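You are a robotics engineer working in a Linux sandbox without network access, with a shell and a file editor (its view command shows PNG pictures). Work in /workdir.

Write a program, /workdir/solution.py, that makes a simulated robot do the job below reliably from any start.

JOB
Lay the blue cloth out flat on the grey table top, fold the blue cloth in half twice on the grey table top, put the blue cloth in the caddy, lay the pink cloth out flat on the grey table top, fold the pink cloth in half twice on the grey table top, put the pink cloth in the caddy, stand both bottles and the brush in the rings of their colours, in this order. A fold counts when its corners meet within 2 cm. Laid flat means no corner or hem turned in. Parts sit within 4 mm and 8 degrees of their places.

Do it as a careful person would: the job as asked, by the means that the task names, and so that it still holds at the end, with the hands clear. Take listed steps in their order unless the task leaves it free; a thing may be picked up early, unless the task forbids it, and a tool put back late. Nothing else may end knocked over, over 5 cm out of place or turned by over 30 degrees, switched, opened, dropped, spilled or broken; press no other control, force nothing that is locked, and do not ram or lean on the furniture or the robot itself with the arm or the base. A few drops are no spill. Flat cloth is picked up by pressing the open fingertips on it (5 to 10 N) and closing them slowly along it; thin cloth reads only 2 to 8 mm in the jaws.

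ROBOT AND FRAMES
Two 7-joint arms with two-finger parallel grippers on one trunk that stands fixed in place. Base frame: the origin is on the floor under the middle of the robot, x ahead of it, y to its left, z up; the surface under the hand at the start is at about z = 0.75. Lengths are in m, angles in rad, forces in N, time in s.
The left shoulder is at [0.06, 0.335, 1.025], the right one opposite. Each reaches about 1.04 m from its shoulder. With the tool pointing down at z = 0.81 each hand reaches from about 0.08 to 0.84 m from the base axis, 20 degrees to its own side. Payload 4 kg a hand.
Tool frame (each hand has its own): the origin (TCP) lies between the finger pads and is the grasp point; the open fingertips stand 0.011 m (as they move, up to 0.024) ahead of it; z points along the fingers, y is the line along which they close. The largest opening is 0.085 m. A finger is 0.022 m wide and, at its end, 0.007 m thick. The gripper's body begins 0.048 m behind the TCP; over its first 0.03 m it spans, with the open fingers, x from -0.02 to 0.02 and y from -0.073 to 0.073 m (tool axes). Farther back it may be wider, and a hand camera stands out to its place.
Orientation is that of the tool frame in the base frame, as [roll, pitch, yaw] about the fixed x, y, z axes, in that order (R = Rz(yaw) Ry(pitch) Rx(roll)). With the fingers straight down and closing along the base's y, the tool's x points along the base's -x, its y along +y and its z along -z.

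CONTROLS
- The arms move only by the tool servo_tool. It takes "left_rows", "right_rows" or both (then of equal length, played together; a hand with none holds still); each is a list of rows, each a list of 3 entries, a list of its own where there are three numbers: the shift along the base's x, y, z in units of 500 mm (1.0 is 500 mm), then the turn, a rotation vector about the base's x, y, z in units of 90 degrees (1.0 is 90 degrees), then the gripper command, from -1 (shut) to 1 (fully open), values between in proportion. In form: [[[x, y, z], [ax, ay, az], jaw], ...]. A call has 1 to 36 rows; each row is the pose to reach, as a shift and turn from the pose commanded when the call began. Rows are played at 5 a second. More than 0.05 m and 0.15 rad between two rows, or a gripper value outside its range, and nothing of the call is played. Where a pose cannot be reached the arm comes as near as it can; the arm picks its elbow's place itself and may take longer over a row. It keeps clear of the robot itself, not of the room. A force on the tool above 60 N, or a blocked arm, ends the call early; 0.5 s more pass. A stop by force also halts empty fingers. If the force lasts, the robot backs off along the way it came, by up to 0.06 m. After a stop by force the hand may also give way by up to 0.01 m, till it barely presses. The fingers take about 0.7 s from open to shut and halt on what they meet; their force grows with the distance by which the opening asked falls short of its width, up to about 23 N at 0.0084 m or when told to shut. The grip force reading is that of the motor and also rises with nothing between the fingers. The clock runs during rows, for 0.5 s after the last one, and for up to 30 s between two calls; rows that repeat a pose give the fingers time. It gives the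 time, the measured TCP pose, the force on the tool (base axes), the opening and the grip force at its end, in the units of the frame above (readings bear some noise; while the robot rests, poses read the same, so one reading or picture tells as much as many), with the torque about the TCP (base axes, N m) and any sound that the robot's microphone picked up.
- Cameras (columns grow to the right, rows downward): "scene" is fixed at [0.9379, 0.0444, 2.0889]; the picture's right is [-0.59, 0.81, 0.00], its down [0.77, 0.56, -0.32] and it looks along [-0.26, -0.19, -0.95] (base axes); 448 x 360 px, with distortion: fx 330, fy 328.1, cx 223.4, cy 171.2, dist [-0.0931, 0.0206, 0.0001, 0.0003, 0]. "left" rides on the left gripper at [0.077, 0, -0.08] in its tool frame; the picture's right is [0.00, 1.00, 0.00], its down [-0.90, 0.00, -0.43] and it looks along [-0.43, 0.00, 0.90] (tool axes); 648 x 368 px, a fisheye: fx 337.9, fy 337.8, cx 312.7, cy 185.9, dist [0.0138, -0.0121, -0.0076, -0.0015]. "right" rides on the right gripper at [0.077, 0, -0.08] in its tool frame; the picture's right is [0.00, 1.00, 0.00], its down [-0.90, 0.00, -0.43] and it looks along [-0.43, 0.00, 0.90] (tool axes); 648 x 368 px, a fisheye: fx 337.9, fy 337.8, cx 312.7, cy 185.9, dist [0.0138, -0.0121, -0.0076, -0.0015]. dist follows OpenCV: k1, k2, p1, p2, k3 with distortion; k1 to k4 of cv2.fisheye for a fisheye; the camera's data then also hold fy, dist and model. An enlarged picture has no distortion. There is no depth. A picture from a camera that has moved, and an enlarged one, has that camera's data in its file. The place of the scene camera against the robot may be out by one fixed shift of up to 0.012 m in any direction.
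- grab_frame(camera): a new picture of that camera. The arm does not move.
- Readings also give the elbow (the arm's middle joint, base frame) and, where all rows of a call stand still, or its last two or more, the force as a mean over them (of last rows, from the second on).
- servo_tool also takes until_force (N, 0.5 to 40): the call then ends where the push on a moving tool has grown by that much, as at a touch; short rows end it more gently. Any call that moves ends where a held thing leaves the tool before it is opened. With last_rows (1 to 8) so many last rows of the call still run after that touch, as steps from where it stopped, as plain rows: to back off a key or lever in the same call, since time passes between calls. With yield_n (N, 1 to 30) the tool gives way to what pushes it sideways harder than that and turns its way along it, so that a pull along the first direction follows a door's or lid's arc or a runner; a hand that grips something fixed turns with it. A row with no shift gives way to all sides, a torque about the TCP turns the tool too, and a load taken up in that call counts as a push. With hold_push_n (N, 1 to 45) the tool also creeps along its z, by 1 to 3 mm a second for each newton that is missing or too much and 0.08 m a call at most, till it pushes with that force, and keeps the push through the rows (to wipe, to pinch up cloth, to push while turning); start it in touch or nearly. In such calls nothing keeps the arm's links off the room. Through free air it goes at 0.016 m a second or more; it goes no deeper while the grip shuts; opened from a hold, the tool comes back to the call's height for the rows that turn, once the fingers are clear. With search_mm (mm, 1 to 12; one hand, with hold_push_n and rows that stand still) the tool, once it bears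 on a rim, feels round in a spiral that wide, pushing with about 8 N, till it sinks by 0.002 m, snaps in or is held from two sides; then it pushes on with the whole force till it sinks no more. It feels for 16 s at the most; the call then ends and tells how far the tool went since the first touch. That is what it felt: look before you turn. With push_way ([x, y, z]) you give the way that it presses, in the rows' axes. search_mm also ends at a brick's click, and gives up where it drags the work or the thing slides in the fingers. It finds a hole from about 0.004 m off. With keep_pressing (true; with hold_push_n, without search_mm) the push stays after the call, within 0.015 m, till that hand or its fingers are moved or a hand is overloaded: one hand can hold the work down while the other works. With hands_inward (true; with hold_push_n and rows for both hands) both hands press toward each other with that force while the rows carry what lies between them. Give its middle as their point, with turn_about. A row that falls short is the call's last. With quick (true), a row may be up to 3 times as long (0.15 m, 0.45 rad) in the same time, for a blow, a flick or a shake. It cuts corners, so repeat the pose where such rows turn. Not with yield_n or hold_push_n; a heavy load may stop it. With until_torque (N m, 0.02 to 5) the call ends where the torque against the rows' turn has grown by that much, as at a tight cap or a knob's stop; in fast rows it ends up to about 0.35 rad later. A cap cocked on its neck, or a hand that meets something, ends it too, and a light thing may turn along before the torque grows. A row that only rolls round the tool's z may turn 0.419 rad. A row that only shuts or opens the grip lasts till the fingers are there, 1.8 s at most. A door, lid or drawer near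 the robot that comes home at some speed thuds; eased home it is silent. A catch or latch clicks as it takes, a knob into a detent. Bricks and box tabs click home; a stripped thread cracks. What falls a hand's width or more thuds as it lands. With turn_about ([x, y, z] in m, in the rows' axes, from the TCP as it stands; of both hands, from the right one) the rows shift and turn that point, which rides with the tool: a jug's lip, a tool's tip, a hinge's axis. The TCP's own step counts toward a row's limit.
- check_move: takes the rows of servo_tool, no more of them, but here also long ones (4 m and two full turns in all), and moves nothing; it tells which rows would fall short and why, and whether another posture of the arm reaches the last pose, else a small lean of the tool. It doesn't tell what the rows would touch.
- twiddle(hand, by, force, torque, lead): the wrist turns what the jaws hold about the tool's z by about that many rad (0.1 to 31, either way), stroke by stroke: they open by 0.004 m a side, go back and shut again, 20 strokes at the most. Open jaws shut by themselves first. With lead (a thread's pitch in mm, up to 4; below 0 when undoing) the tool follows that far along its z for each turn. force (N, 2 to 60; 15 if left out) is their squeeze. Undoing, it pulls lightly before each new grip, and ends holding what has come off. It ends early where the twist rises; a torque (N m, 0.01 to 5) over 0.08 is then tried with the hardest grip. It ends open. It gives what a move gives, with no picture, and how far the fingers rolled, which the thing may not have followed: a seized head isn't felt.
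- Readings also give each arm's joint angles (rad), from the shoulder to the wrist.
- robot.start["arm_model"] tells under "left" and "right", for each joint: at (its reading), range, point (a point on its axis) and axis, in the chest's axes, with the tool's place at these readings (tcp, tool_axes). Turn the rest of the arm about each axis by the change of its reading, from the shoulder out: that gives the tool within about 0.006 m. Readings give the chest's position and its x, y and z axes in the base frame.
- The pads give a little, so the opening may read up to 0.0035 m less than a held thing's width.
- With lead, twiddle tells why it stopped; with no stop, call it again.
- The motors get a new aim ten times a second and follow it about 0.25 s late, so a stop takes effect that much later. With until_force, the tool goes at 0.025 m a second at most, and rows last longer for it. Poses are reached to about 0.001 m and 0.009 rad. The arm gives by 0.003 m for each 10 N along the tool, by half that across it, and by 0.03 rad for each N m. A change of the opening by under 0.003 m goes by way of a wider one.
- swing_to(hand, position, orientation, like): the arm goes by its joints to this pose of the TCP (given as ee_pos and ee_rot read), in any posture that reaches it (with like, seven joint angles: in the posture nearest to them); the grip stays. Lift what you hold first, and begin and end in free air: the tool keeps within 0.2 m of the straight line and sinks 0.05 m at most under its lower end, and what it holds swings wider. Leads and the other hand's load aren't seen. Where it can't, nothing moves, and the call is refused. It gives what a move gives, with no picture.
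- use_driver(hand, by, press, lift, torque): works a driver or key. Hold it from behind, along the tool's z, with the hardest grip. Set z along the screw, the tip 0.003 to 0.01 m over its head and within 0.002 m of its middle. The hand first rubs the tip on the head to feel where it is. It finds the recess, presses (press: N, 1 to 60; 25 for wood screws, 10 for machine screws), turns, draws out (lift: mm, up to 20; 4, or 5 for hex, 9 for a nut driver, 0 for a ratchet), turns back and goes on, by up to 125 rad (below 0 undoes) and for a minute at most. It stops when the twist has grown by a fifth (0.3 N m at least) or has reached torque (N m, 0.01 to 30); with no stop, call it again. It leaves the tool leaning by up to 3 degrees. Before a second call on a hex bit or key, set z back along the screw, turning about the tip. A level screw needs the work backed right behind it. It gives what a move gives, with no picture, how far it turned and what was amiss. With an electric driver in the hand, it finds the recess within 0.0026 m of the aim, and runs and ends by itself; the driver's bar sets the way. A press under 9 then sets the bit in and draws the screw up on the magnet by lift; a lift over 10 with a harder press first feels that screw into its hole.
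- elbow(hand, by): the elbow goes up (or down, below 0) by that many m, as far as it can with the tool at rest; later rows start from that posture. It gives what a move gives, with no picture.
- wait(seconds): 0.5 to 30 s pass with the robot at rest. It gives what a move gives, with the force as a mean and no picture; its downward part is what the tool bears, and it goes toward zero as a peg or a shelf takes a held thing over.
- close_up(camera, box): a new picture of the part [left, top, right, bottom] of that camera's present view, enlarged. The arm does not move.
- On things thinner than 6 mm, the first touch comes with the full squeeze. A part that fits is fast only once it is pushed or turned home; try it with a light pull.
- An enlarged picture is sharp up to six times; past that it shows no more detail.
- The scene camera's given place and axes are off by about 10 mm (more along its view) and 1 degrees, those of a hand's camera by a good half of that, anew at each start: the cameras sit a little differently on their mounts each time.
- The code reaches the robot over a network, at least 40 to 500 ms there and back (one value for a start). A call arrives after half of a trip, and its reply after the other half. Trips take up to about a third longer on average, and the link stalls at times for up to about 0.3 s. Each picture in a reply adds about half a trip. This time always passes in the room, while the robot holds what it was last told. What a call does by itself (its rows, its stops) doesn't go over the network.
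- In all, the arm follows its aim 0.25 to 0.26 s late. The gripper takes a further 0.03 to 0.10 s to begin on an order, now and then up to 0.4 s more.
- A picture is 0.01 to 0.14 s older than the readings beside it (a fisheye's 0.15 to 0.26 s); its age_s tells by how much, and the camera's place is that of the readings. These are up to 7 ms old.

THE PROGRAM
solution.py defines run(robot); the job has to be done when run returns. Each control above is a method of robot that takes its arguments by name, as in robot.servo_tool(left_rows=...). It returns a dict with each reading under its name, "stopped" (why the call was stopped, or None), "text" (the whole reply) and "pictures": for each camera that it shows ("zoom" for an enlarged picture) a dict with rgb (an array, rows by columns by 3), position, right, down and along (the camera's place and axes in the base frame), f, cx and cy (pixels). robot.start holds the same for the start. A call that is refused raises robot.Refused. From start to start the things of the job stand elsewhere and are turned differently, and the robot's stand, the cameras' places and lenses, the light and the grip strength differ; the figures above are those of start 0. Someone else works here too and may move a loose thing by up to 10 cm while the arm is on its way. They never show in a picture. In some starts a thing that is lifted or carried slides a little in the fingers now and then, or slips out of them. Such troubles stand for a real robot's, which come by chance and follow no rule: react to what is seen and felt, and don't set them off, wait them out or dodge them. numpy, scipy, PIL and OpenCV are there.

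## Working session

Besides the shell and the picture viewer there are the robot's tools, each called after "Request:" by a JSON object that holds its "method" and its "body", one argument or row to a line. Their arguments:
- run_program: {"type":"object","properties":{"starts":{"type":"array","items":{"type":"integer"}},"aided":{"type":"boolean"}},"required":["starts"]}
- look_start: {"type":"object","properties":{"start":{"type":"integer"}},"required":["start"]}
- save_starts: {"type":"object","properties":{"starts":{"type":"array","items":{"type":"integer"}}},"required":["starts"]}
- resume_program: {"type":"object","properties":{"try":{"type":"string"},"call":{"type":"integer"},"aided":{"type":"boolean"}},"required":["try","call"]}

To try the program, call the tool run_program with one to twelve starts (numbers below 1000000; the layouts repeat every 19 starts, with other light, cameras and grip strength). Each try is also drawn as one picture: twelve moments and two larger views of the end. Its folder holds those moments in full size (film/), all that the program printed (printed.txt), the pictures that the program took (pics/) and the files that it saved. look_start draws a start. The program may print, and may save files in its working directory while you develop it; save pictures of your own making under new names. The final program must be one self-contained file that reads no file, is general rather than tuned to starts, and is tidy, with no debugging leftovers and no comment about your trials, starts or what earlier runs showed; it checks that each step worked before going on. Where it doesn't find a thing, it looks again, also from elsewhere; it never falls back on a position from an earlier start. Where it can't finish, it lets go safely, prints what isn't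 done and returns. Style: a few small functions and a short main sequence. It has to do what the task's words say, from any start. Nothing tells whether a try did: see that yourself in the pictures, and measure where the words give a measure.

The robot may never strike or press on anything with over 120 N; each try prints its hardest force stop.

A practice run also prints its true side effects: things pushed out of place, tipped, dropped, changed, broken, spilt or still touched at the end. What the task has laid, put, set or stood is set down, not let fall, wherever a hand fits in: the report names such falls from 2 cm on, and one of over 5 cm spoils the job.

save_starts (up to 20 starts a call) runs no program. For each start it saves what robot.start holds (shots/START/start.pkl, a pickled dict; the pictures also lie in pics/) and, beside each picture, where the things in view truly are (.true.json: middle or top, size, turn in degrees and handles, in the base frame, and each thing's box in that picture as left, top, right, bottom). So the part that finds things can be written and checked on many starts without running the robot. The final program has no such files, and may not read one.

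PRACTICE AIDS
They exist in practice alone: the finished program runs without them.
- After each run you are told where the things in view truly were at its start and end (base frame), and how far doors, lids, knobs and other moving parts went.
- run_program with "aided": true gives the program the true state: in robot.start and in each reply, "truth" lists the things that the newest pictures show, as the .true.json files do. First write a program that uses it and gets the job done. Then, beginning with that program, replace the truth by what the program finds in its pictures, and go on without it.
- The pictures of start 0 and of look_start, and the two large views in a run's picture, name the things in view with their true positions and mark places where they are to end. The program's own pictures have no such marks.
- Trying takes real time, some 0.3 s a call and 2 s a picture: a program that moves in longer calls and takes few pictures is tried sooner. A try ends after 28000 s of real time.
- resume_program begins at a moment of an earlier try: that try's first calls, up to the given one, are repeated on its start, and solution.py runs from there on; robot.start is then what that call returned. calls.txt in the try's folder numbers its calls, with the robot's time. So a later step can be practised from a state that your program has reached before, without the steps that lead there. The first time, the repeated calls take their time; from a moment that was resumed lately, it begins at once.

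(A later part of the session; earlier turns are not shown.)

```bash
cd /workdir; cat dev/a_core.py dev/b_see.py
```

```text
"""Flattens, folds and stows two cloths, then stands two bottles and a brush in their rings.

A pose is [x, y, z of the shut fingertips, yaw, tip toward x, tip toward y, opening], its angles in degrees.
"""
import itertools

import cv2
import numpy as np
from scipy.ndimage import gaussian_filter1d, minimum_filter1d
from scipy.optimize import least_squares, minimize
from scipy.spatial.transform import Rotation

TABLE = 0.75
OPEN = 0.085
HANDS = ("left", "right")
SIDE = {"left": 1, "right": -1}
OTHER = {"left": "right", "right": "left"}
SHOULDER = {hand: np.array([0.06, 0.335 * SIDE[hand], 1.025]) for hand in HANDS}
ARM_LENGTH, HAND_LENGTH, FINGERTIP = 0.715, 0.334, 0.024
X, Y, Z = np.eye(3)
# Side offset and yaw of a resting hand. A high yaw keeps the left elbow in, clear of the wall.
REST = {"left": (0.23, 250), "right": (-0.3, -150)}
BRISK = dict(speed=0.35, spin=16, quick=True)


class Unfinished(Exception):
    """A step of the job could not be done."""


# ---------------------------------------------------------------- geometry

def norm(v):
    return np.linalg.norm(v, axis=-1)


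def unit(v):
    return np.asarray(v, float) / (norm(v)[..., None] + 1e-12)


def across(v):
    return np.array([-v[1], v[0]])


def heading(degrees):
    return np.array([np.cos(np.radians(degrees)), np.sin(np.radians(degrees))])


def bearing(v):
    return np.degrees(np.arctan2(v[1], v[0]))


def nearest(angle, to, period=360):
    return to + (angle - to + period / 2) % period - period / 2


def at(xy, height):
    return np.array([xy[0], xy[1], TABLE + height])


def attitude(yaw, tip_x=0.0, tip_y=0.0):
    """Fingers down, then tipped; at yaw 0 they close along y and the camera is on the robot's side."""
    return (Rotation.from_rotvec([tip_y, -tip_x, 0], degrees=True)
            * Rotation.from_euler("ZY", [yaw, 180], degrees=True))


def make_pose(xy, height, yaw, tip=(0, 0), opening=0.0):
    return np.array([*at(xy, height), yaw, *tip, opening])


def changed(pose, shift=(0, 0), rise=0.0, tip=(0, 0), opening=None):
    return pose + [*shift, rise, 0, *tip, 0 if opening is None else opening - pose[6]]


def outward(hand, xy):
    return unit(np.asarray(xy[:2]) - SHOULDER[hand][:2])


def behind(pose, distance):
    return pose[:3] - distance * attitude(*pose[3:6]).apply(Z)


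def stretch(hand, pose):
    return norm(behind(pose, HAND_LENGTH) - SHOULDER[hand])


def in_reach(hand, pose):
    return stretch(hand, pose) < ARM_LENGTH


def reaching(hand, pose):
    """The pose with the fingers tipped away from the shoulder as far as it takes to reach it."""
    poses = [changed(pose, tip=tip * outward(hand, pose)) for tip in range(0, 70, 3)]
    return next((pose for pose in poses if in_reach(hand, pose)), poses[-1])


def wrist_allows(hand, xy, yaw):
    return -2 < (yaw - bearing(outward(hand, xy))) * SIDE[hand] < 325


# ---------------------------------------------------------------- the robot

class Rig:
    """The robot, with the commanded pose of each hand and the measured error of each camera mount."""

    def __init__(self, robot):
        self.robot, self.reply = robot, robot.start
        self.pose, self.mount = {}, {}
        self.between = self.reply["left_ee_pos"][1] - REST["left"][0]
        for hand in HANDS:
            yaw = SIDE[hand] * (160 - np.degrees(self.reply[hand + "_joint angles"][6]))
            self.read_pose(hand, yaw, min(OPEN, self.width(hand)))

    def width(self, hand):
        return self.reply[hand + "_width"]

    def measured(self, hand):
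        turn = Rotation.from_euler("xyz", self.reply[hand + "_ee_rot"])
        return self.reply[hand + "_ee_pos"] + FINGERTIP * turn.apply(Z), turn

    def read_pose(self, hand, near_yaw, opening):
        place, turn = self.measured(hand)
        fingers = turn.apply(Z)
        tip = unit(fingers[:2]) * np.degrees(np.arccos(np.clip(-fingers[2], -1, 1)))
        yaw = bearing((attitude(0) * attitude(0, *tip).inv() * turn).apply(-X))
        self.pose[hand] = np.array([*place, nearest(yaw, near_yaw), *tip, opening])

    def miss(self, hand, pose):
        """How far the hand is from a pose, a turn counted over a lever of 0.13 m."""
        place, turn = self.measured(hand)
        return max(norm(place - pose[:3]), 0.13 * (turn * attitude(*pose[3:6]).inv()).magnitude())

    def rows(self, paths):
        def row(start, pose):
            turn = (attitude(*pose[3:6]) * attitude(*start[3:6]).inv()).as_rotvec()
            shift, jaw = behind(pose, FINGERTIP) - behind(start, FINGERTIP), np.clip(2 * pose[6] / OPEN - 1, -1, 1)
            return [(shift / 0.5).tolist(), (turn / (np.pi / 2)).tolist(), float(jaw)]
        return {hand + "_rows": [row(self.pose[hand], pose) for pose in path] for hand, path in paths.items()}

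    def sampled(self, paths, speed, spin):
        paths = {hand: np.vstack([self.pose[hand], *path]) for hand, path in paths.items()}
        legs = np.array([np.diff(path, axis=0) for path in paths.values()])
        counts = np.maximum(norm(legs[..., :3]) * 5 / speed, norm(legs[..., 3:6]) / spin).max(axis=0)
        knots = np.r_[0, np.cumsum(np.maximum(1, np.ceil(counts)))]
        return {hand: np.array([np.interp(np.arange(1, knots[-1] + 1), knots, c) for c in path.T]).T
                for hand, path in paths.items()}

    def move(self, paths, speed=0.22, spin=7, **options):
        """Takes one hand or both through their lists of poses; tells whether they arrived."""
        paths = self.sampled(paths, speed, spin)
        for first in range(0, max(map(len, paths.values())), 36):
            part = {hand: path[first:first + 36] for hand, path in paths.items()}
            self.reply = self.robot.servo_tool(**self.rows(part), **options)
            for hand, path in part.items():
                self.pose[hand] = path[-1]
                if self.reply["stopped"] or self.miss(hand, path[-1]) > 0.0035:
                    self.read_pose(hand, path[-1, 3], path[-1, 6])
            if self.reply["stopped"]:
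                return False
        return all(self.miss(hand, path[-1]) < 0.012 for hand, path in paths.items())

    def wait(self, seconds):
        self.reply = self.robot.wait(seconds=seconds)

    def picture(self, camera, box=None):
        reply = self.robot.close_up(camera=camera, box=box) if box else self.robot.grab_frame(camera=camera)
        return remounted(reply["pictures"]["zoom" if box else camera], self.mount.get(camera, np.zeros(6)))


def rest_pose(rig, hand):
    return make_pose((0.52, rig.between + REST[hand][0]), 0.26, REST[hand][1], opening=OPEN)


def travel(rig, goals, height=0.12):
    """Takes hands up, over and down to their goals, and a hand with none to rest; tells whether they arrived."""
    resting = [h for h in HANDS if h not in goals and rig.miss(h, rest_pose(rig, h)) > 0.02]
    ends = {h: goals.get(h, rest_pose(rig, h)) for h in HANDS}

    def above(hand, poses):
        pose, gap = poses[hand], (poses[hand] - poses[OTHER[hand]])[:2]
        return reaching(hand, changed(pose, unit(gap) * max(0, 0.2 - norm(gap)) / 2, max(0, TABLE + height - pose[2])))
    paths = {h: [above(h, rig.pose), above(h, ends), ends[h]] for h in [*goals, *resting]}
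    if paths:
        rig.move(paths, **BRISK)
    for hand in resting:
        straighten(rig, hand)
    return all(rig.miss(hand, goal) < 0.012 for hand, goal in goals.items())


def straighten(rig, hand):
    """Swings a resting arm back to a plain posture if its elbow has wandered."""
    pose, joints = rest_pose(rig, hand), rig.reply[hand + "_joint angles"]
    if rig.miss(hand, pose) > 0.02 or joints[1] < 0.1 or not -0.6 < joints[2] < 1.4:
        rig.reply = rig.robot.swing_to(hand=hand, position=behind(pose, FINGERTIP).tolist(),
                                       orientation=attitude(*pose[3:6]).as_euler("xyz").tolist(),
                                       like=[0.3, 0.4, 0.1, 1.4, 0, 1.35, float(np.radians(160 - abs(pose[3])))])
        rig.read_pose(hand, pose[3], rig.pose[hand][6])


# ---------------------------------------------------------------- cameras

CAMERA_ON_TOOL = np.array([0.077, 0.0, -0.08 - FINGERTIP])
WIDE, NARROW = [130, 30, 496, 230], [170, 20, 456, 240]
# Hue, its tolerance and the least saturation, in OpenCV's units.
COLOURS = {"blue": (106, 9, 95), "pink": (169, 9, 50),
           "teal": (86, 9, 110), "red": (0, 7, 110), "yellow": (23, 9, 110)}


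def axes(pic):
    return np.array([pic["right"], pic["down"], pic["along"]])


def remounted(pic, error):
    """The picture with its camera shifted and turned by the error of the mount."""
    right, down, along = Rotation.from_rotvec(error[3:]).as_matrix().T @ axes(pic)
    return dict(pic, position=pic["position"] + error[:3] @ axes(pic), right=right, down=down, along=along)


def lens(pic):
    matrix = np.array([[pic["f"], 0, pic["cx"]], [0, pic.get("fy", pic["f"]), pic["cy"]], [0, 0, 1]])
    return cv2.fisheye if pic.get("model") == "fisheye" else cv2, matrix, np.array(pic.get("dist", [0.0] * 4))


def rays(pic, pixels):
    model, matrix, dist = lens(pic)
    flat = model.undistortPoints(np.asarray(pixels, float).reshape(-1, 1, 2), matrix, dist).reshape(-1, 2)
    return unit(flat @ axes(pic)[:2] + pic["along"])


def on_plane(pic, pixels, height):
    way = rays(pic, pixels)
    return (pic["position"] + way * (TABLE + height - pic["position"][2]) / np.minimum(way[:, 2:], -0.01))[:, :2]


def colour_mask(pic, colour):
    """Pixels of that colour, after the cast that the grey things show is taken out."""
    rgb = cv2.GaussianBlur(pic["rgb"], (0, 0), 0.8)
    grey = cv2.inRange(cv2.cvtColor(rgb, cv2.COLOR_RGB2HSV), (0, 0, 50), (180, 80, 245))
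    cast = np.array(cv2.mean(rgb, grey)[:3]) + 1
    hsv = cv2.cvtColor((rgb * (cast.min() / cast)).astype(np.uint8), cv2.COLOR_RGB2HSV).astype(int)
    hue, tolerance, saturation = COLOURS[colour]
    near = np.abs((hsv[..., 0] - hue + 90) % 180 - 90) <= tolerance
    return (near & (hsv[..., 1] >= saturation) & (hsv[..., 2] >= 18)).astype(np.uint8)


def view(rig, hand, xy, distance=0.42, yaw=90, slant=(0, 0), box=WIDE):
    """A hand camera's picture of a place on the table, from as nearly above as the arm reaches."""
    def pose(extra):
        tip = slant + extra * outward(hand, xy) - 15 * heading(yaw * SIDE[hand])
        gaze = attitude(yaw * SIDE[hand], *tip).apply(CAMERA_ON_TOOL + distance * np.array([-0.259, 0, 0.966]))
        return np.array([*(at(xy, 0) - gaze), yaw * SIDE[hand], *tip, OPEN])
    poses = [pose(extra) for extra in range(0, 46, 3)]
    goal = next((p for p in poses if in_reach(hand, p)), poses[-1])
    travel(rig, {hand: goal})
    rig.wait(0.5)
    return rig.picture(hand, box)


def features(pic):
    grey = cv2.createCLAHE(4.0, (8, 8)).apply(cv2.cvtColor(pic["rgb"], cv2.COLOR_RGB2GRAY))
    points, codes = cv2.SIFT_create(4000, contrastThreshold=0.01).detectAndCompute(grey, None)
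    return np.array([point.pt for point in points]), codes


def matches(first, second):
    pairs = [a for a, b in cv2.BFMatcher().knnMatch(first[1], second[1], 2) if a.distance < 0.75 * b.distance]
    return first[0][[m.queryIdx for m in pairs]], second[0][[m.trainIdx for m in pairs]]


def calibrate(rig, hand, xy):
    """Finds the mount error with which four views of the cloth's weave at xy agree."""
    yaws = (30, 80, 130, 200) if hand == "right" else (290, 255, 215, 175)
    views = zip((0.3, 0.24, 0.36, 0.27), yaws, ((20, 0), (0, -10 * SIDE[hand]), (0, 0), (-8, 0)))
    pics = [view(rig, hand, xy, *style, NARROW) for style in views]
    found = [features(pic) for pic in pics]
    pairs = [(i, j, *matches(found[i], found[j])) for i, j in itertools.combinations(range(len(pics)), 2)]

    def gaps(error):
        true = [remounted(pic, error) for pic in pics]
        return np.concatenate([0.05 * error] + [
            unit(np.cross(rays(true[i], a), rays(true[j], b))) @ (true[i]["position"] - true[j]["position"])
            for i, j, a, b in pairs if len(a)])
    error = np.zeros(6)
    for scale in (0.003, 0.0005):
        error = least_squares(gaps, error, loss="cauchy", f_scale=scale).x
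    if np.sum(np.abs(gaps(error)) < 0.0005) > 100 and norm(error[:3]) < 0.02 and norm(error[3:]) < 0.035:
        rig.mount[hand] = error
```

```bash
cd /workdir; cat dev/c_cloth.py dev/d_fold.py
```

```text
# ---------------------------------------------------------------- seeing cloth

CLOTH = 0.26  # side of a cloth
STEP = 0.002  # spacing of the points of an outline


def area(outline):
    return cv2.contourArea(outline.astype(np.float32))


def middle(outline):
    return (outline.min(axis=0) + outline.max(axis=0)) / 2


def depth_in(outline, xy):
    return cv2.pointPolygonTest(outline.astype(np.float32), (float(xy[0]), float(xy[1])), True)


def cloth_outline(pic, colour, height=0.003):
    """The cloth's outline on the table, anticlockwise, and whether all of it is in the picture."""
    mask = cv2.morphologyEx(colour_mask(pic, colour), cv2.MORPH_CLOSE, np.ones((3, 3)))
    blobs = cv2.findContours(mask, cv2.RETR_EXTERNAL, cv2.CHAIN_APPROX_NONE)[0]
    if not blobs:
        return None, False
    pixels = max(blobs, key=cv2.contourArea)[:, 0]
    points = on_plane(pic, gaussian_filter1d(pixels.astype(float), 1.0, axis=0, mode="wrap"), height)
    if area(points) < 0.003:
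        return None, False
    run = np.r_[0, np.cumsum(norm(np.diff(points, axis=0)))]
    outline = np.array([np.interp(np.arange(0, run[-1], STEP), run, c) for c in points.T]).T
    return outline, pixels.min() > 0 and (pixels < np.array(mask.shape[::-1]) - 1).all()


def locate_cloth(rig, colour):
    """Roughly where the cloth lies, by the scene camera or else by looking about with the hands."""
    travel(rig, {})
    outline, _ = cloth_outline(rig.picture("scene"), colour, 0.015)
    for hand, xy in (("left", (0.55, 0.25)), ("right", (0.55, 0.0)), ("right", (0.55, -0.3))):
        if outline is None:
            view(rig, hand, xy)
            outline, _ = cloth_outline(rig.picture(hand), colour, 0.015)
    if outline is None:
        raise Unfinished(f"the {colour} cloth is not to be seen")
    return middle(outline)


def see_cloth(rig, colour, xy, hand="right"):
    """The outline of the cloth, which is expected near xy."""
    for _ in range(4):
        style = dict(yaw=180, slant=(-5, 14), distance=0.36) if hand == "left" else {}
        outline, whole = cloth_outline(view(rig, hand, xy, **style), colour)
        if whole and norm(middle(outline) - xy) < 0.08:
            return outline
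        xy = locate_cloth(rig, colour) if outline is None else middle(outline)
    raise Unfinished(f"there is no clear view of the {colour} cloth")


def tips(outline):
    """The outline's points: their index, and how much each looks like a corner of the cloth (0 to 1)."""
    def angles(reach):
        back, ahead = (np.roll(outline, k, axis=0) - outline for k in (reach, -reach))
        return (bearing(back.T) - bearing(ahead.T)) % 360
    fine, plain, broad = angles(4), angles(9), angles(22)
    found = np.flatnonzero((plain == minimum_filter1d(plain, 17, mode="wrap")) & (plain < 145))
    unlike = (np.maximum(0, fine - 105) / 35) ** 2 + ((plain - 88) / 40) ** 2 + ((broad - 88) / 35) ** 2
    return [(i, 1 / (1 + unlike[i])) for i in found]


def fit_box(outline):
    """Corners of the four straight sides that fit the outline: near right, far right, far left, near left."""
    centre, size, angle = cv2.minAreaRect(outline.astype(np.float32))
    ways = [heading(nearest(angle, 0, 90) + turn) for turn in (180, 270, 0, 90)]
    lines = []
    for way in ways:
        out, along = (outline - centre) @ way, (outline - centre) @ across(way)
        side = (out > 0) & (np.abs(along) < 0.8 * np.abs(along).max())
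        if side.sum() < 2:
            side = out > 0
        dx, dy, x, y = cv2.fitLine(outline[side].astype(np.float32) * 1000, cv2.DIST_L1, 0, 0.01, 0.001).ravel()
        lines.append(np.cross([x / 1000, y / 1000, 1], [dx, dy, 0]))
    meets = np.cross(lines, np.roll(lines, -1, axis=0))
    return meets[:, :2] / (meets[:, 2:] + 1e-12)


def box_faults(outline, box):
    """The length of each side, the gap at each corner, and the outline's largest stray from the box."""
    sides = norm(box - np.roll(box, -1, axis=0))
    gaps = np.array([norm(outline - corner).min() for corner in box])
    return sides, gaps, max(abs(depth_in(box, point)) for point in outline)


# ---------------------------------------------------------------- handling cloth

FLAP = 0.021  # an edge swept in over this width stands up between the fingers without doubling over
PINCH = 0.05  # opening with which a pinch begins


def holds_cloth(rig, hand):
    return rig.width(hand) > 0.0008


def leaning(xy, yaw, back, lean, opening=0.0):
    """Fingertips on the table at xy, the wrist leaning toward `back`."""
    return make_pose(xy, 0.011 * abs(np.sin(np.radians(lean))), yaw, -lean * back, opening)


def grip_pose(hand, xy, yaw, back, leans):
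    """A pinch at xy with the first of the leans that the arm reaches."""
    poses = [leaning(xy, yaw, back, lean, PINCH) for lean in leans]
    return next((pose for pose in poses if in_reach(hand, pose)), None)


def pair_poses(left, right):
    """Pinches for both hands that close across the line between them, or None if the hands cannot."""
    gap, poses = norm(left - right), {}
    for hand, xy, back in (("left", left, unit(left - right)), ("right", right, unit(right - left))):
        yaw, least = nearest(bearing(-back), 270 * SIDE[hand]), np.interp(gap, (0.09, 0.16), (12, 4))
        if not wrist_allows(hand, xy, yaw):
            yaw, least = yaw - 180 * SIDE[hand], np.interp(gap, (0.12, 0.21), (32, 6))
        poses[hand] = grip_pose(hand, xy, yaw, back, [*np.arange(least, 32, 4), *([0, -6, -12] if gap > 0.19 else [])])
        if poses[hand] is None:
            return None
    return poses


def pinch_spot(outline, tip, way):
    """Where to pinch near a tip, closing across `way`, so that the inner finger stands on cloth."""
    offsets = np.arange(-0.07, 0.071, STEP)
    for inset in (0.018, 0.024, 0.03, 0.036, 0.042):
        on = [s for s in offsets if depth_in(outline, tip + inset * way + s * across(way)) > 0]
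        if len(on) * STEP > 0.038:
            break
    if not on:
        return tip + 0.02 * unit(middle(outline) - tip)
    offset = on[0] + 0.009 if abs(on[0]) < abs(on[-1]) else on[-1] - 0.009
    return tip + inset * way + offset * across(way)


def pinch(rig, poses, sweeps=None, force=8):
    """Presses the open fingertips down and shuts them, each hand shifting by its sweep; gives the hands that hold."""
    if not travel(rig, {h: changed(pose, rise=0.03) for h, pose in poses.items()}):
        return []
    rig.move({h: [changed(pose, rise=0.002)] for h, pose in poses.items()}, speed=0.05)
    shares = [0, 0, *np.linspace(0, 1, 8 if sweeps else 3), 1]
    rig.move({h: [changed(rig.pose[h], s * sweeps[h] if sweeps else (0, 0), opening=(1 - s) * pose[6]) for s in shares]
              for h, pose in poses.items()}, hold_push_n=force)
    rig.move({h: [changed(rig.pose[h], rise=0.025)] for h in poses}, speed=0.1)
    return [hand for hand in poses if holds_cloth(rig, hand)]


def take_edge(rig, clamps, ways, depth=FLAP, force=8):
    """Gathers an edge: the inner finger stays and clamps the cloth, the outer one sweeps the edge in to it."""
    opening = depth + 0.012
    return pinch(rig, {h: changed(pose, -ways[h] * opening / 2, opening=opening) for h, pose in clamps.items()},
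                 {h: way * opening / 2 for h, way in ways.items()}, force)


def withdraw(rig, hand):
    """Takes an empty hand away from the other one, which stays."""
    away = unit((rig.pose[hand] - rig.pose[OTHER[hand]])[:2])
    rig.move({hand: [reaching(hand, changed(rig.pose[hand], 0.06 * away, 0.06, opening=PINCH)),
                     changed(rest_pose(rig, hand), (0, 0.08 * SIDE[hand]))]}, **BRISK)


def let_go(rig, hands, way, wipe=0.045, opening=0.035):
    """Opens away from the cloth, and strokes the pinched hem out along `way` with the inner finger."""
    stations = ((0, 0), (0, 0), (wipe, 0), (wipe, 0), (wipe, 0.03))
    rig.move({h: [changed(rig.pose[h], (opening / 2 + shift) * way, rise, opening=opening)
                  for shift, rise in stations] for h in hands}, speed=0.07)


def trail(rig, hand, start, end):
    """Lets the cloth hang from one hand, then draws it out on the table from start to end."""
    way, yaw = unit(end - start), nearest(bearing(end - start) + 90, 205 * SIDE[hand], 180)
    up = changed(rig.pose[hand], 0.25 * (start - rig.pose[hand][:2]), 0.22)
    top = make_pose(start, 0.37, yaw, 25 * outward(hand, start))
    if rig.move({hand: [reaching(hand, up), reaching(hand, top)]}, spin=12, quick=True):
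        rig.move({hand: [reaching(hand, make_pose(end - 0.03 * way, 0.036, yaw)),
                         reaching(hand, make_pose(end, 0.009, yaw))]}, speed=0.18)
    let_go(rig, [hand], way)


def spread(rig, place):
    """Lifts the cloth with both hands, pulls it taut and lays it down toward the robot."""
    yaws = {hand: nearest(90, rig.pose[hand][3] - bearing(rig.pose["left"] - rig.pose["right"]) + 90, 180)
            for hand in HANDS}

    def poses(gap, *stations):
        centre = place[1] + max(0, gap - 0.22) / 2
        leans = {h: 20 if abs(yaws[h]) < 180 and gap < 0.21 else 8 for h in HANDS}
        return {h: [reaching(h, make_pose((place[0] + x, centre + SIDE[h] * gap / 2), height, yaws[h],
                                          (tip, -leans[h] * SIDE[h]))) for x, height, tip in stations] for h in HANDS}

    def apart():
        return norm(rig.pose["left"][:2] - rig.pose["right"][:2])
    top, edge = (CLOTH / 2 + 0.07, CLOTH + 0.03, 35), -CLOTH / 2
    if rig.move(poses(apart(), (0.08, 0.22, 20), top)):
        if apart() < 0.16:
            rig.wait(0.5)
        rig.move(poses(1.36 * CLOTH, top), speed=0.025, until_force=3)
    held = [hand for hand in HANDS if holds_cloth(rig, hand)]
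    if len(held) == 2:
        rig.move(poses(apart() - 0.006, (edge + 0.07, 0.026, 0), (edge + 0.025, 0.006, 0)), speed=0.18)
        let_go(rig, HANDS, -X[:2])
        return []
    return held


def best_single(outline, hand, dice):
    """A pinch for one hand at the likeliest corner within its reach."""
    centre, choices = middle(outline), []
    for i, likeness in tips(outline):
        way = unit(outline[norm(outline - outline[i]) < 0.03].mean(axis=0) - outline[i])
        choices.append((likeness + 3 * norm(outline[i] - centre) + dice(), outline[i] + 0.02 * way, across(way)))
    choices.sort(key=lambda choice: -choice[0])
    for _, xy, back in choices + [(0, centre, -outward(hand, centre))]:
        back = -back if back @ outward(hand, xy) > 0 else back
        pose = grip_pose(hand, xy, nearest(bearing(back), 205 * SIDE[hand], 180), back, range(0, 25, 4))
        if pose is not None:
            return {hand: pose}
    return None


def best_pair(outline, last, dice):
    """Pinches at the two tips likeliest to be neighbouring corners, other than those held last."""
    choices = []
    for (i, first), (j, second) in itertools.combinations(tips(outline), 2):
        gap = norm(outline[i] - outline[j])
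        if gap > 0.14:
            straight = gap / (STEP * min(j - i, len(outline) - j + i))
            again = sum(norm(last - outline[k]).min() < 0.06 for k in (i, j)) if len(last) == 2 else 0
            handy = abs(outline[i, 1] - outline[j, 1]) / gap
            score = (first + second + 2 * straight + 1 / (1 + ((gap - 0.25) / 0.05) ** 2)
                     + 0.25 * handy - 0.2 * again ** 2 + dice())
            choices.append((score, *sorted((outline[i], outline[j]), key=lambda p: -p[1])))
    for _, left, right in sorted(choices, key=lambda choice: -choice[0]):
        way = unit(left - right)
        poses = pair_poses(pinch_spot(outline, left, -way), pinch_spot(outline, right, way))
        if poses:
            return poses
    return None


def fetch(rig, colour, start, end):
    """Takes the cloth from where it lies with the left hand and draws it out from start to end."""
    random = np.random.default_rng(0)
    xy = locate_cloth(rig, colour)
    for attempt in range(6):
        outline = see_cloth(rig, colour, xy, "left")
        xy, poses = middle(outline), best_single(outline, "left", lambda: random.normal(0, 0.2 * attempt))
        if poses and pinch(rig, poses):
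            return trail(rig, "left", start, end)
    raise Unfinished(f"the {colour} cloth could not be picked up")


def is_flat(outline):
    sides, gaps, stray = box_faults(outline, fit_box(outline))
    return np.abs(sides - CLOTH).max() < 0.012 and gaps.max() < 0.007 and stray < 0.008


def flatten(rig, colour, place):
    """Spreads the cloth again and again, by ever better corners, till it lies flat; gives its outline."""
    random, last = np.random.default_rng(int(rig.reply["time"])), []
    for attempt in range(ROUNDS):
        outline = see_cloth(rig, colour, place)
        if is_flat(outline):
            return outline

        def dice():
            return random.normal(0, min(0.3, 0.04 * attempt))
        poses = best_pair(outline, last, dice) or best_single(outline, "left", dice) or best_single(outline, "right", dice)
        if not poses:
            break
        if area(outline) > 0.58 * CLOTH ** 2:
            ways = {h: max((s * heading(pose[3] + 90) for s in (1, -1)), key=lambda way: depth_in(outline, pose[:2] + 0.02 * way))
                    for h, pose in poses.items()}
            held = take_edge(rig, {h: changed(pose, (FLAP - 0.009) * ways[h]) for h, pose in poses.items()}, ways)
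        else:
            held = pinch(rig, poses)
        last = []
        if len(held) == 2:
            held = spread(rig, place)
            last = [] if held else np.array([rig.pose[h][:2] + [0.035, 0] for h in HANDS])
        if held:
            withdraw(rig, OTHER[held[0]])
            trail(rig, held[0], place + [0, 0.03 - 0.14 * SIDE[held[0]]], place + [0, 0.03 + 0.12 * SIDE[held[0]]])
    raise Unfinished(f"the {colour} cloth does not lie flat")


# ---------------------------------------------------------------- folding

def fold_plan(corners, goals, leans):
    """For each hand the pose that clamps its corner and the one that lays it on its goal, and the fold's way."""
    way, takes, lays = unit(goals.sum(axis=0) - corners.sum(axis=0)), {}, {}
    slack = max(0, norm(goals[0] - goals[1]) - norm(corners[0] - corners[1])) / 2
    for hand, corner, goal, lean in zip(HANDS, corners, goals, leans):
        back = across(way) * np.sign((corner - corners.mean(axis=0)) @ across(way))
        yaw = nearest(bearing(-back), 140 * SIDE[hand])
        takes[hand] = leaning(corner + FLAP * way - INSET * back, yaw, back, lean)
        lays[hand] = leaning(goal - FLAP * way - (INSET + slack) * back, yaw, back, lean)
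    return takes, lays, way


def plan_stretch(plan):
    takes, lays, way = plan
    return max(0.7, *(stretch(h, pose) for h in HANDS
                      for pose in (changed(takes[h], -0.02 * way, 0.03), changed(lays[h], 0.045 * way, 0.03))))


def left_behind(rig, hand, colour, way):
    """Whether a layer of the lifted edge still lies outside the fingers."""
    pic = rig.picture(hand, [213, 100, 413, 300])
    pixels = np.argwhere(colour_mask(pic, colour)[::4, ::4])[:, ::-1] * 4
    if not len(pixels):
        return False
    points = on_plane(pic, pixels, 0.003) - rig.pose[hand][:2]
    count = np.sum((points @ way < -0.008) & (norm(points) < 0.05))
    log("NOTE behind", hand, count)
    return count > 40


def fold(rig, colour, plans, clear):
    takes, lays, way = min(plans, key=plan_stretch)
    held = take_edge(rig, takes, dict.fromkeys(HANDS, way), force=10)
    peek(rig)
    [left_behind(rig, h, colour, way) for h in HANDS]
    arc = ((0.2, 0.055), (0.5, 0.075), (0.8, 0.045), (1, 0.012), (1, 0))
    rig.move({h: [changed(takes[h], share * (lays[h] - takes[h])[:2], height + clear) for share, height in arc]
              for h in HANDS}, speed=0.12)
    let_go(rig, HANDS, way, FLAP + 0.012, 0.024)


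def first_fold(rig, colour, box):
    leans = sorted(itertools.product(range(0, 37, 4), repeat=2), key=sum)
    fold(rig, colour, [fold_plan(box[[3, 0]], box[[2, 1]], lean) for lean in leans], 0.007)


# The second fold's path: how far along its way, and how high.
OVER = ((-0.02, 0.09), (-0.115, 0.135), (-0.115, 0.135), (-0.05, 0.09), (0.03, 0.025), (0.05, 0.012))


def ridge_plans(ends):
    """Ways to pinch both ends of a line, closing across it, and to lay it over to one side."""
    for spots, side, lean in itertools.product((ends, ends[::-1]), (1, -1), (10, 4, 16, -2, 22, -8, 28, -14, 34)):
        backs = unit(spots - spots[::-1])
        poses = {h: leaning(xy, nearest(bearing(-back), 140 * SIDE[h]), back, angle, RIDGE)
                 for h, xy, back, angle in zip(HANDS, spots, backs, (lean, 20 - lean))}
        way = side * across(backs[0])
        yield max(0.68, *(stretch(h, changed(poses[h], along * way, height))
                          for h in HANDS for along, height in (*OVER, (0.1, 0.03)))), poses, way


def second_fold(rig, colour, box):
    """Lifts the strip by its middle till both halves hang, and lays them down sideways."""
    ends = (box[[0, 1]] + box[[3, 2]]) / 2
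    inward = across(unit(box[2] - box[1]))
    ends = ends[1] + np.outer([(ends[0] - ends[1]) @ inward - 0.011, 0.018], inward)
    worst, poses, way = min(ridge_plans(ends), key=lambda plan: plan[0])
    log("NOTE plan %.3f" % worst); globals()["WAY"] = way
    pinch(rig, poses)
    shut = {h: changed(pose, opening=0) for h, pose in poses.items()}
    rig.move({h: [changed(pose, rise=0.06)] for h, pose in shut.items()}, speed=0.08)
    far = max(HANDS, key=lambda h: poses[h][0])
    rig.move({far: [changed(shut[far], rise=height, opening=opening)
                    for height, opening in ((0.045, 0), (0.045, 0.035), (0.022, 0.035))]}, speed=0.05)
    snap(rig, far)
    rig.move({far: [changed(shut[far], rise=0.022)]}, speed=0.05)
    log("WIDTHS", [rig.width(h) for h in HANDS])
    snap(rig, far)
    shut[far] = changed(shut[far], rise=-0.015)
    def path(part):
        return {h: [reaching(h, changed(pose, along * way, max(height, 0.012 + (0.015 if h == far else 0)))) for along, height in part] for h, pose in shut.items()}
    rig.move(path(OVER[:3]), speed=0.12)
    peek(rig); snap(rig, far)
    rig.move(path(OVER[3:]), speed=0.12)
    let_go(rig, HANDS, way, 0.035)


def stow(rig, box, way, centre, axis):
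    """Takes the folded cloth by the back of its last fold and lays it in the half of the caddy toward `axis`."""
    spine = box[np.argsort(box @ way)[:2]]
    way = across(unit(spine[0] - spine[1])) * np.sign(across(spine[0] - spine[1]) @ way)
    yaw = nearest(bearing(way) + 90, -180, 180)
    take_edge(rig, {"right": grip_pose("right", spine.mean(axis=0) + 0.04 * way, yaw, heading(yaw), range(0, 33, 4))}, {"right": way}, 0.04, 10)
    snap(rig, "right")
    turned = yaw + nearest(bearing(axis) - bearing(way), 0)
    stations = ((0.15, 0.19), (0.15, 0.125), (0.115, 0.085), (0.05, 0.03), (0.04, 0.015))
    path = [reaching("right", pose) for pose in (
        changed(rig.pose["right"], 0.04 * way, 0.07), changed(rig.pose["right"], 0.04 * way, 0.17),
        *(make_pose(centre + along * axis, height, turned) for along, height in stations))]
    rig.move({"right": path[:4]}, speed=0.15)
    peek(rig)
    rig.move({"right": path[4:]}, speed=0.15)
    let_go(rig, ["right"], -axis, 0.025, 0.022)
```

```bash
cd /workdir; cat dev/z.py dev/x.py dev/debug.py dev/mk.sh dev/sub.py dev/brief.py dev/all.py dev/mont.py dev/sheet.py
```

```text
ROUNDS = 10
INSET = 0.016
MOUNTS = {
 0: {"left": [0.0008, -0.0011, -0.0009, -0.004, 0.011, -0.014], "right": [0.0002, -0.0007, 0.0044, -0.008, 0.0009, 0.0082]},
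 2: {"left": [0.0004, -0.003, 0.0078, 0.0092, 0.0011, -0.0111], "right": [0.0036, -0.0001, 0.0042, -0.006, -0.0051, 0.0058]},
 5: {"left": [-0.0039, -0.0034, -0.0007, 0.0002, 0.007, -0.0036], "right": [0.0017, 0.0066, -0.0052, -0.0072, 0.0095, -0.0023]},
 6: {"left": [-0.0031, -0.0017, -0.0152, 0.0017, 0.0006, 0.0247], "right": [-0.0003, 0.0077, 0.0162, 0.0021, -0.0009, 0.0039]},
 9: {"left": [0.0051, -0.0001, -0.0058, 0.0022, -0.0027, 0.0117], "right": [0.0012, -0.0004, -0.0009, -0.0139, -0.0035, 0.0054]},
 17: {"left": [-0.0006, -0.003, 0.0065, 0.0109, -0.001, -0.0087], "right": [0.0012, 0.0035, -0.0003, -0.0021, 0.0016, -0.0043]},
}
CADDY = {0: [0.572, -0.365], 2: [0.472, -0.165], 5: [0.522, -0.215], 6: [0.622, -0.265], 9: [0.572, -0.315], 17: [0.572, -0.365]}
def begin(robot, start, colour):
    global COLOUR
    COLOUR = colour
    rig = Rig(robot)
    rig.mount = {h: np.array(m) for h, m in MOUNTS[start].items()}
    caddy = np.array(CADDY[start])
    place = np.array([max(0.53, caddy[0] - 0.05), caddy[1] + 0.3]); rig.between = place[1]
    return rig, caddy, place, colour
RIDGE = 0.04
def press(rig, hand, xy, yaw, opening, force):
    p = make_pose(xy, 0.004, yaw, opening=opening)
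    travel(rig, {hand: changed(p, rise=0.02)}, 0.03); rig.move({hand: [p]}, speed=0.05)
    rig.move({hand: [p] * 6}, hold_push_n=force)
    print("press", xy.round(3), opening, "tip %.1f" % (1000 * (rig.measured(hand)[0][2] - TABLE)), rig.reply[hand + "_wrist_force"], rig.reply[hand + "_torque"], rig.reply[hand + "_ee_rot"])
    rig.move({hand: [changed(p, rise=0.02)]}); rig.read_pose(hand, yaw, opening)
def sweep(rig, hand, edge, way, depth, tilt, force=10):
    yaw = nearest(bearing(way) + 90, 215 * SIDE[hand], 180)
    p = make_pose(edge + depth * way, 0.002, yaw, tilt * way)
    take_edge(rig, {hand: p}, {hand: way}, depth, force)
    log("NOTE tilt", tilt); left_behind(rig, hand, COLOUR, way); snap(rig, hand); peek(rig)
    rig.move({hand: [changed(p, rise=0.005)]}, speed=0.05); let_go(rig, [hand], -way, 0.03, 0.024)
def run(robot):
    rig, caddy, place, colour = begin(robot, 2, "blue")
    nr, fr, fl, nl = fit_box(see_cloth(rig, colour, place + [0.065, 0]))
    c = (nr + fl) / 2; u = unit(fl - fr); v = unit(nl - fl)
    for hand, corner, way, d in (("left", fl, unit(v - u), 0.022), ("right", fr, unit(v + u), 0.022)):
        yaw = nearest(bearing(way), 215 * SIDE[hand], 180)
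        p = make_pose(corner + d * way, -0.005, yaw, opening=0.07)
        pinch(rig, {hand: p}); snap(rig, hand); rig.move({hand: [changed(rig.pose[hand], rise=0.02)]}); peek(rig)
        rig.move({hand: [changed(p, rise=0.012, opening=0), changed(p, rise=0.012, opening=0.04), changed(p, rise=0.05, opening=0.04)]}, speed=0.05)
    see_cloth(rig, colour, place + [0.065, 0])


# ---- practice only
import time, pickle, sys
LOG = open("log.txt", "w")
KEPT = []
def log(*a):
    print(*a, file=LOG, flush=True)
def truth(name, things=None):
    return next((t for t in (things or KEPT[-1]["truth"] or []) if t["name"] == name), None)
def dump():
    pickle.dump(KEPT[-1], open("k%03d.pkl" % (len(KEPT) - 1), "wb"))
def fmt(v):
    if isinstance(v, Rig): return ""
    if isinstance(v, np.ndarray): return str(np.round(v, 4).tolist()) if v.size < 13 else "arr"
    if isinstance(v, dict): return "pic" if "rgb" in v else "{" + ", ".join(f"{k}: {fmt(x)}" for k, x in v.items()) + "}"
    if isinstance(v, (list, tuple)): return "(" + ", ".join(map(fmt, v)) + ")"
    if isinstance(v, float): return "%.4f" % v
    return "" if callable(v) else str(v)
class Spy:
    def __init__(self, robot):
        self.r, self.start, self.Refused, self.n, self.t0 = robot, robot.start, robot.Refused, 0, time.time()
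    def __getattr__(self, name):
        def call(**k):
            r = getattr(self.r, name)(**k); self.n += 1; self.last = r
            if name in ("swing_to", "elbow"): log("  SWING", k)
            for line in r["text"].split("\n"):
                if "sound" in line or "heard" in line or "thud" in line: log("  SOUND", line)
            return r
        return call
_move, _picture = Rig.move, Rig.picture
def move(self, paths, *a, **k):
    ok = _move(self, paths, *a, **k)
    for h, p in paths.items():
        log("   #%d t=%.0f w%.0f" % (self.robot.n, self.reply["time"], time.time() - self.robot.t0), sys._getframe(1).f_code.co_name, h, "%.3f %.3f %.3f %.0f %.0f %.0f %.3f" % tuple(p[-1]), "miss %.0f" % (1000 * self.miss(h, p[-1])), "w", self.width(h), "F", self.reply[h + "_wrist_force"], "q", *np.round(self.reply[h + "_joint angles"], 1), "elb %.2f" % self.reply[h + "_elbow"][1], "" if ok else "NOTOK", (self.reply["stopped"] or "")[8:80])
    if not ok and "until_force" not in k: log("     TEXT", " | ".join(l for l in self.reply["text"].split("\n") if not l.startswith(("left_", "right_", "chest", "time")))[:500])
    return ok
def picture(self, camera, box=None):
    pic = _picture(self, camera, box)
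    if KEPT: KEPT[-1] = None
    KEPT.append({**{k: v for k, v in pic.items() if k != "rgb"}, "camera": camera, "truth": self.robot.last.get("truth"), "png": cv2.imencode(".jpg", pic["rgb"][..., ::-1], [cv2.IMWRITE_JPEG_QUALITY, 97, cv2.IMWRITE_JPEG_SAMPLING_FACTOR, cv2.IMWRITE_JPEG_SAMPLING_FACTOR_444])[1], "call": self.robot.n, "by": [sys._getframe(i).f_code.co_name for i in (1, 2, 3)]})
    log("   #%d pic" % self.robot.n, len(KEPT) - 1, camera); dump()
    return pic
Rig.move, Rig.picture = move, picture
def trace(name, after=None):
    f = globals().get(name)
    if f is None: return
    def g(*a, **k):
        r = f(*a, **k)
        log(name, fmt(a), "->", fmt(r))
        if after: after(a, r)
        return r
    globals()[name] = g
def after_see(a, r):
    t = truth(a[1] + " cloth") or {}
    KEPT[-1].update(centre=middle(r), colour=a[1]); dump()
    log("SEEN k%03d #%d t=%.0f %s cover %.2f" % (len(KEPT) - 1, a[0].robot.n, a[0].reply["time"], a[1], area(r) / 0.26 ** 2), [np.round(np.array(v) * 1000).astype(int).tolist() for v in box_faults(r, fit_box(r))], t.get("own_corners"), t.get("lies_open"), t.get("top_z"))
def after_pinch(a, r):
    log("WIDTHS", [a[0].width(h) for h in a[1]])
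    if KEPT: KEPT[-1].setdefault("marks", []).extend(p[:2] for p in a[1].values()); KEPT[-1]["note"] = " ".join("%s%.1f" % (h[0], 1000 * a[0].width(h)) for h in a[1]); dump()
trace("see_cloth", after_see); trace("pinch", after_pinch); trace("calibrate", lambda a, r: log("MOUNT", fmt(a[0].mount)))
for _n in ("spread", "locate_cloth"): trace(_n)
_run = run
def run(robot):
    try: _run(Spy(robot))
    except Exception:
        import traceback; log("NOTE CRASH", traceback.format_exc().split("\n")[-2]); log(traceback.format_exc())
def peek(rig):
    rig.picture("scene")
    log("NOTE peek #%d" % rig.robot.n, [(t.get("own_corners")) for t in KEPT[-1]["truth"] or [] if t["name"] == COLOUR + " cloth"], [np.round(rig.measured(h)[0], 3).tolist() for h in HANDS])
    for h in (): cv2.imwrite("p%03d%s.png" % (rig.robot.n, h[0]), rig.robot.close_up(camera=h, box=[193, 128, 433, 368])["pictures"]["zoom"]["rgb"][..., ::-1])
def snap(rig, h):
    cv2.imwrite("p%03d%s.png" % (rig.robot.n, h[0]), rig.robot.close_up(camera=h, box=[193, 100, 433, 340])["pictures"]["zoom"]["rgb"][..., ::-1])
cd /workdir; cat dev/[a-h]_*.py "$@" dev/debug.py > solution.py; python3 -c "import solution"; rm -f log.txt; python3 -m pyflakes solution.py 2>/dev/null | grep -v redefinition
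def sub(f, *pairs):
    f='/workdir/dev/'+f; s=open(f).read()
    for a,b in pairs:
        assert a in s, (f,a)
        s=s.replace(a,b)
    open(f,'w').write(s)
def redo(f, name, text):
    import re
    f='/workdir/dev/'+f; s=open(f).read()
    m=re.search(r'^def %s\(.*?(?=^\S|\Z)' % name, s[0:], re.S|re.M)
    i=s.index('\ndef %s(' % name)+1
    m=re.search(r'\n\n\n(?=\S)', s[i:]); j=i+m.start() if m else len(s)-1
    s=s[:i]+text.strip('\n')+s[j:] if text.strip() else s[:i-3]+s[j:]
    open(f,'w').write(s)
import sys,re,glob,numpy as np,itertools
n=sys.argv[1] if len(sys.argv)>1 else sorted(glob.glob('/workdir/runs/*'))[-1].split('/')[-1][:3]
for d in sorted(glob.glob(f'/workdir/runs/{n}*')):
    out=[];col=None
    for l in open(d+'/log.txt'):
        w=l.split()
        if l.startswith('SEEN'):
            if w[4]!=col: col=w[4]; out.append('\n  '+col+' '+w[3])
            s='%s%s:%s'%(w[1][1:].lstrip('0'),w[2],w[6][2:] if w[6][0]=='0' else '100')
            m=re.findall(r'\[\[.*?\]\]|\[\[.*?\d\]',l[l.index(']',l.index(']',l.index(']')+1)+1):])
            if m:
                c=np.array(eval(m[0])); D=np.linalg.norm(c[:,None]-c[None],axis=2)*1000
                e=min((D[0,1],D[2,3]),(D[1,2],D[0,3]),key=max)
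                if D.max()<70: s+='{F2 %.0f/%.0f}'%(D.max(),1000*np.linalg.norm((c[:,None]-c[None])[...,:2],axis=2).max())
                elif max(e)<45: s+='{F1 %.0f,%.0f}'%e
                elif float(w[6])>0.9: s+='{%s z%.0f}'%(w[-2][2:],(float(w[-1])-.75)*1000)
            out.append(s)
        elif l.startswith('WIDTHS'): out.append('w'+','.join('%.1f'%(1000*x) for x in eval(l[7:])))
        elif 'NOTOK' in l and 'changed by as much' not in l and int(w[13])>20: out.append('!%s %s %s m%s %s'%(w[0],w[3],w[4][0],w[13],l.split('NOTOK')[1].strip()[22:50]))
        elif 'SWING' in l: out.append('S'+w[2][1])
        elif l.startswith('NOTE') and 'peek' not in l and 'File' not in l and '~~' not in l and '^^' not in l: out.append('('+l[5:90].strip()+')')
        elif 'SOUND' in l: out.append(l.strip()[:60])
    print(d.split('/')[-1],*out)
import sys; sys.path.insert(0,'/workdir/dev')
from ortho import *
cols,n,span=int(sys.argv[1]),int(sys.argv[2]),float(sys.argv[3]); ims=[]
for d in sys.argv[4:]:
    items=[]
    for f in glob.glob(d+'/k*.pkl'):
        p=load(f)
        if 'centre' in p: items.append((p['call'],ortho(p,n,span),os.path.basename(f)[:-4]+' '+p.get('note','')))
    for f in glob.glob(d+'/p[0-9]*.png'): items.append((int(os.path.basename(f)[1:4]),cv2.resize(cv2.imread(f),(n,n),interpolation=cv2.INTER_AREA),os.path.basename(f)[:-4]))
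    for _,m,t in sorted(items,key=lambda i:i[0]): cv2.putText(m,d.split('/')[-1].replace('start','')+' '+t,(3,12),0,0.42,(0,255,0),1); ims.append(m)
    ims+=[ims[0]*0]*(-len(ims)%cols)
cv2.imwrite('/workdir/pics/m.png',np.vstack([np.hstack(ims[i:i+cols]) for i in range(0,len(ims),cols)]))
import sys,cv2,numpy as np,os
out,cols,w=sys.argv[1],int(sys.argv[2]),int(sys.argv[3])
ims=[]
for f in sys.argv[4:]:
    m=cv2.imread(f)
    s=w/m.shape[1]; m=cv2.resize(m,(w,int(m.shape[0]*s)),interpolation=cv2.INTER_AREA if s<1 else cv2.INTER_CUBIC)
    cv2.putText(m,os.path.basename(f)[:-4],(4,16),0,0.5,(0,255,255),1); ims.append(m)
rows=[]
for i in range(0,len(ims),cols):
    r=ims[i:i+cols]; h=max(m.shape[0] for m in r)
    r=[np.pad(m,((0,h-m.shape[0]),(0,0),(0,0))) for m in r]+[np.zeros((h,w,3),np.uint8)]*(cols-len(r))
    rows.append(np.hstack(r))
cv2.imwrite(out,np.vstack(rows))
import sys; sys.path.insert(0,'/workdir/dev')
from ortho import *
cols,n=int(sys.argv[1]),int(sys.argv[2]); ims=[]; span=float(os.environ.get('SPAN',0.45))
for d in sys.argv[3:]:
    for f in sorted(glob.glob(d+'/k*.pkl')) if os.path.isdir(d) else [d]:
        p=load(f)
        if 'centre' not in p and os.path.isdir(d): continue
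        m=ortho(p,n,span); cv2.putText(m,f.split('start')[-1][:-4]+' '+p.get('note',''),(3,12),0,0.42,(0,255,0),1); ims.append(m)
    if os.environ.get('BREAK'): ims+=[ims[0]*0]*(-len(ims)%cols)
ims+=[ims[0]*0]*(-len(ims)%cols)
cv2.imwrite('/workdir/pics/m.png',np.vstack([np.hstack(ims[i:i+cols]) for i in range(0,len(ims),cols)]))
```

View /workdir/start0/pics/000_scene.png

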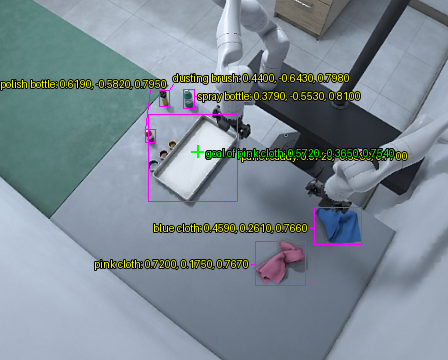

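```bash
cd /workdir; ls shots/0 shots/0/pics; cat shots/0/pics/000_scene.true.json | tr -d ' \n' | cut -c1-2500; echo; cat dev/ortho.py; sed -n '/^def run(robot)/,/practice only/p' runs/019_start2/solution.py | head -60; ls runs/025_start2 runs/025_start2/film
```

```text
shots/0:
pics
start.pkl

shots/0/pics:
000_left.json
000_left.png
000_left.true.json
000_right.json
000_right.png
000_right.true.json
000_scene.json
000_scene.png
000_scene.true.json
{"time_s":0.0,"things":[{"name":"bluecloth","centre":[0.459,0.261,0.766],"corners":[[0.382,0.318,0.757],[0.468,0.179,0.751],[0.549,0.28,0.765],[0.472,0.394,0.752]],"top_z":0.798,"own_corners":[[0.471,0.272,0.751],[0.48,0.179,0.751],[0.438,0.265,0.786],[0.472,0.394,0.752]],"lies_open":0.31,"box":[314,207,361,244]},{"name":"greytabletop","top":[0.75,-0.1,0.75],"size":[1.19,0.79],"yaw":90.0},{"name":"caddy","top":[0.572,-0.365,0.754],"size":[0.18,0.344],"yaw":-90.0},{"name":"pinkcloth","centre":[0.72,0.175,0.767],"corners":[[0.664,0.125,0.764],[0.809,0.103,0.76],[0.837,0.171,0.752],[0.665,0.233,0.78]],"top_z":0.811,"own_corners":[[0.639,0.203,0.751],[0.68,0.13,0.751],[0.837,0.171,0.752],[0.807,0.206,0.754]],"lies_open":0.22,"box":[255,241,305,285]},{"name":"spraybottle","centre":[0.379,-0.553,0.81],"size":[0.038,0.038,0.121],"yaw":123.0,"tilt":0,"foot_top_z":[0.75,0.871],"box":[183,89,194,108]},{"name":"polishbottle","centre":[0.619,-0.582,0.795],"size":[0.03,0.03,0.09],"yaw":-88.0,"tilt":0,"foot_top_z":[0.75,0.84],"box":[145,129,155,142]},{"name":"dustingbrush","centre":[0.44,-0.643,0.798],"size":[0.034,0.034,0.096],"yaw":-67.0,"tilt":0,"foot_top_z":[0.75,0.846],"box":[159,90,169,106]},{"name":"panelcaddy","centre":[0.572,-0.388,0.77],"size":[0.237,0.355,0.04],"yaw":-90.0,"tilt":0,"foot_top_z":[0.75,0.79],"box":[148,114,237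,201]}]}

import sys,glob,pickle,cv2,numpy as np,os
def load(f):
    p=pickle.load(open(f,'rb')); p['rgb']=cv2.imdecode(p['png'],1)[...,::-1].copy(); return p
def proj(p,P):
    d=P-p['position']; z=d@p['along']
    return np.stack([p['cx']+p['f']*(d@p['right'])/z,p['cy']+p['f']*(d@p['down'])/z],-1)
def ortho(p,n=360,span=0.5):
    h,w=p['rgb'].shape[:2]
    d=p['along']+p['right']*(w/2-p['cx'])/p['f']+p['down']*(h*0.45-p['cy'])/p['f']
    c=p['position']+d*(0.752-p['position'][2])/d[2]
    if 'centre' in p: c=p['centre']
    g=(np.arange(n)-n/2)*span/n
    P=np.stack(np.broadcast_arrays(c[0]-g[:,None],c[1]-g[None,:],0.752),-1)
    m=cv2.remap(cv2.GaussianBlur(p['rgb'][...,::-1],(0,0),0.6),proj(p,P).astype(np.float32),None,cv2.INTER_LINEAR)
    px=lambda q:(int(round((c[1]-q[1])*n/span+n/2)),int(round((c[0]-q[0])*n/span+n/2)))
    for t in p.get('truth') or []:
        for i,q in enumerate(t.get('own_corners',[])):
            cv2.circle(m,px(q),3,(0,255,255),1); cv2.putText(m,str(i),px(q),0,0.4,(0,255,255),1)
    for q in p.get('marks',[]):
        cv2.drawMarker(m,px(q),(0,255,0),cv2.MARKER_CROSS,9)
    return m
if __name__=='__main__':
    cols,n=int(sys.argv[1]),int(sys.argv[2]); ims=[]
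    for f in sys.argv[3:]:
        m=ortho(load(f),n); cv2.putText(m,f.split('start')[-1][:-4],(3,12),0,0.45,(0,255,0),1); ims.append(m)
    ims+=[ims[0]*0]*(-len(ims)%cols)
    cv2.imwrite('/workdir/pics/m.png',np.vstack([np.hstack(ims[i:i+cols]) for i in range(0,len(ims),cols)]))
def run(robot):
    global COLOUR
    rig = Rig(robot)
    caddy = np.array(truth("caddy", robot.start["truth"])["top"][:2])
    place = np.array([max(0.53, caddy[0] - 0.05), caddy[1] + 0.3]); rig.between = place[1]
    if locate_cloth(rig, "pink")[1] < place[1] + 0.3:
        fetch(rig, "pink", caddy + [0.25, 0.69], caddy + [0.06, 0.69])
    for colour, axis in (("blue", X[:2]), ("pink", -X[:2])):
        COLOUR = colour
        fetch(rig, colour, place + [0.03, -0.13], place + [0.03, 0.13])
        if not rig.mount:
            xy = middle(see_cloth(rig, colour, place))
            for hand in HANDS: calibrate(rig, hand, xy)
        box = fit_box(flatten(rig, colour, place))
        first_fold(rig, colour, box)
        strip = fit_box(see_cloth(rig, colour, place + [0.065, 0]))
        second_fold(rig, colour, strip)
        box = fit_box(see_cloth(rig, colour, place + [0.065, 0]))
        stow(rig, box, unit(box.mean(axis=0) - strip.mean(axis=0)), caddy, axis)
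        see_cloth(rig, colour, caddy + 0.08 * axis)


# ---- practice only
def run(robot):
    try: _run(Spy(robot))
    except Exception:
        import traceback; log("NOTE CRASH", traceback.format_exc()[-400:].replace("\n", "\nNOTE "))
def peek(rig):
    rig.picture("scene")
    log("NOTE peek #%d" % rig.robot.n, [(t.get("own_corners")) for t in KEPT[-1]["truth"] or [] if t["name"] == COLOUR + " cloth"], [np.round(rig.measured(h)[0], 3).tolist() for h in HANDS])
    for h in (): cv2.imwrite("p%03d%s.png" % (rig.robot.n, h[0]), rig.robot.close_up(camera=h, box=[193, 128, 433, 368])["pictures"]["zoom"]["rgb"][..., ::-1])
runs/025_start2:
calls.txt
film
film.png
k000.pkl
k001.pkl
k002.pkl
k003.pkl
log.txt
p007l.png
p015r.png
pics
printed.txt
solution.py

runs/025_start2/film:
00_164s.png
01_164s.png
02_178s.png
03_178s.png
04_181s.png
05_181s.png
06_195s.png
07_195s.png
08_197s.png
09_197s.png
10_205s.png
11_205s.png
```

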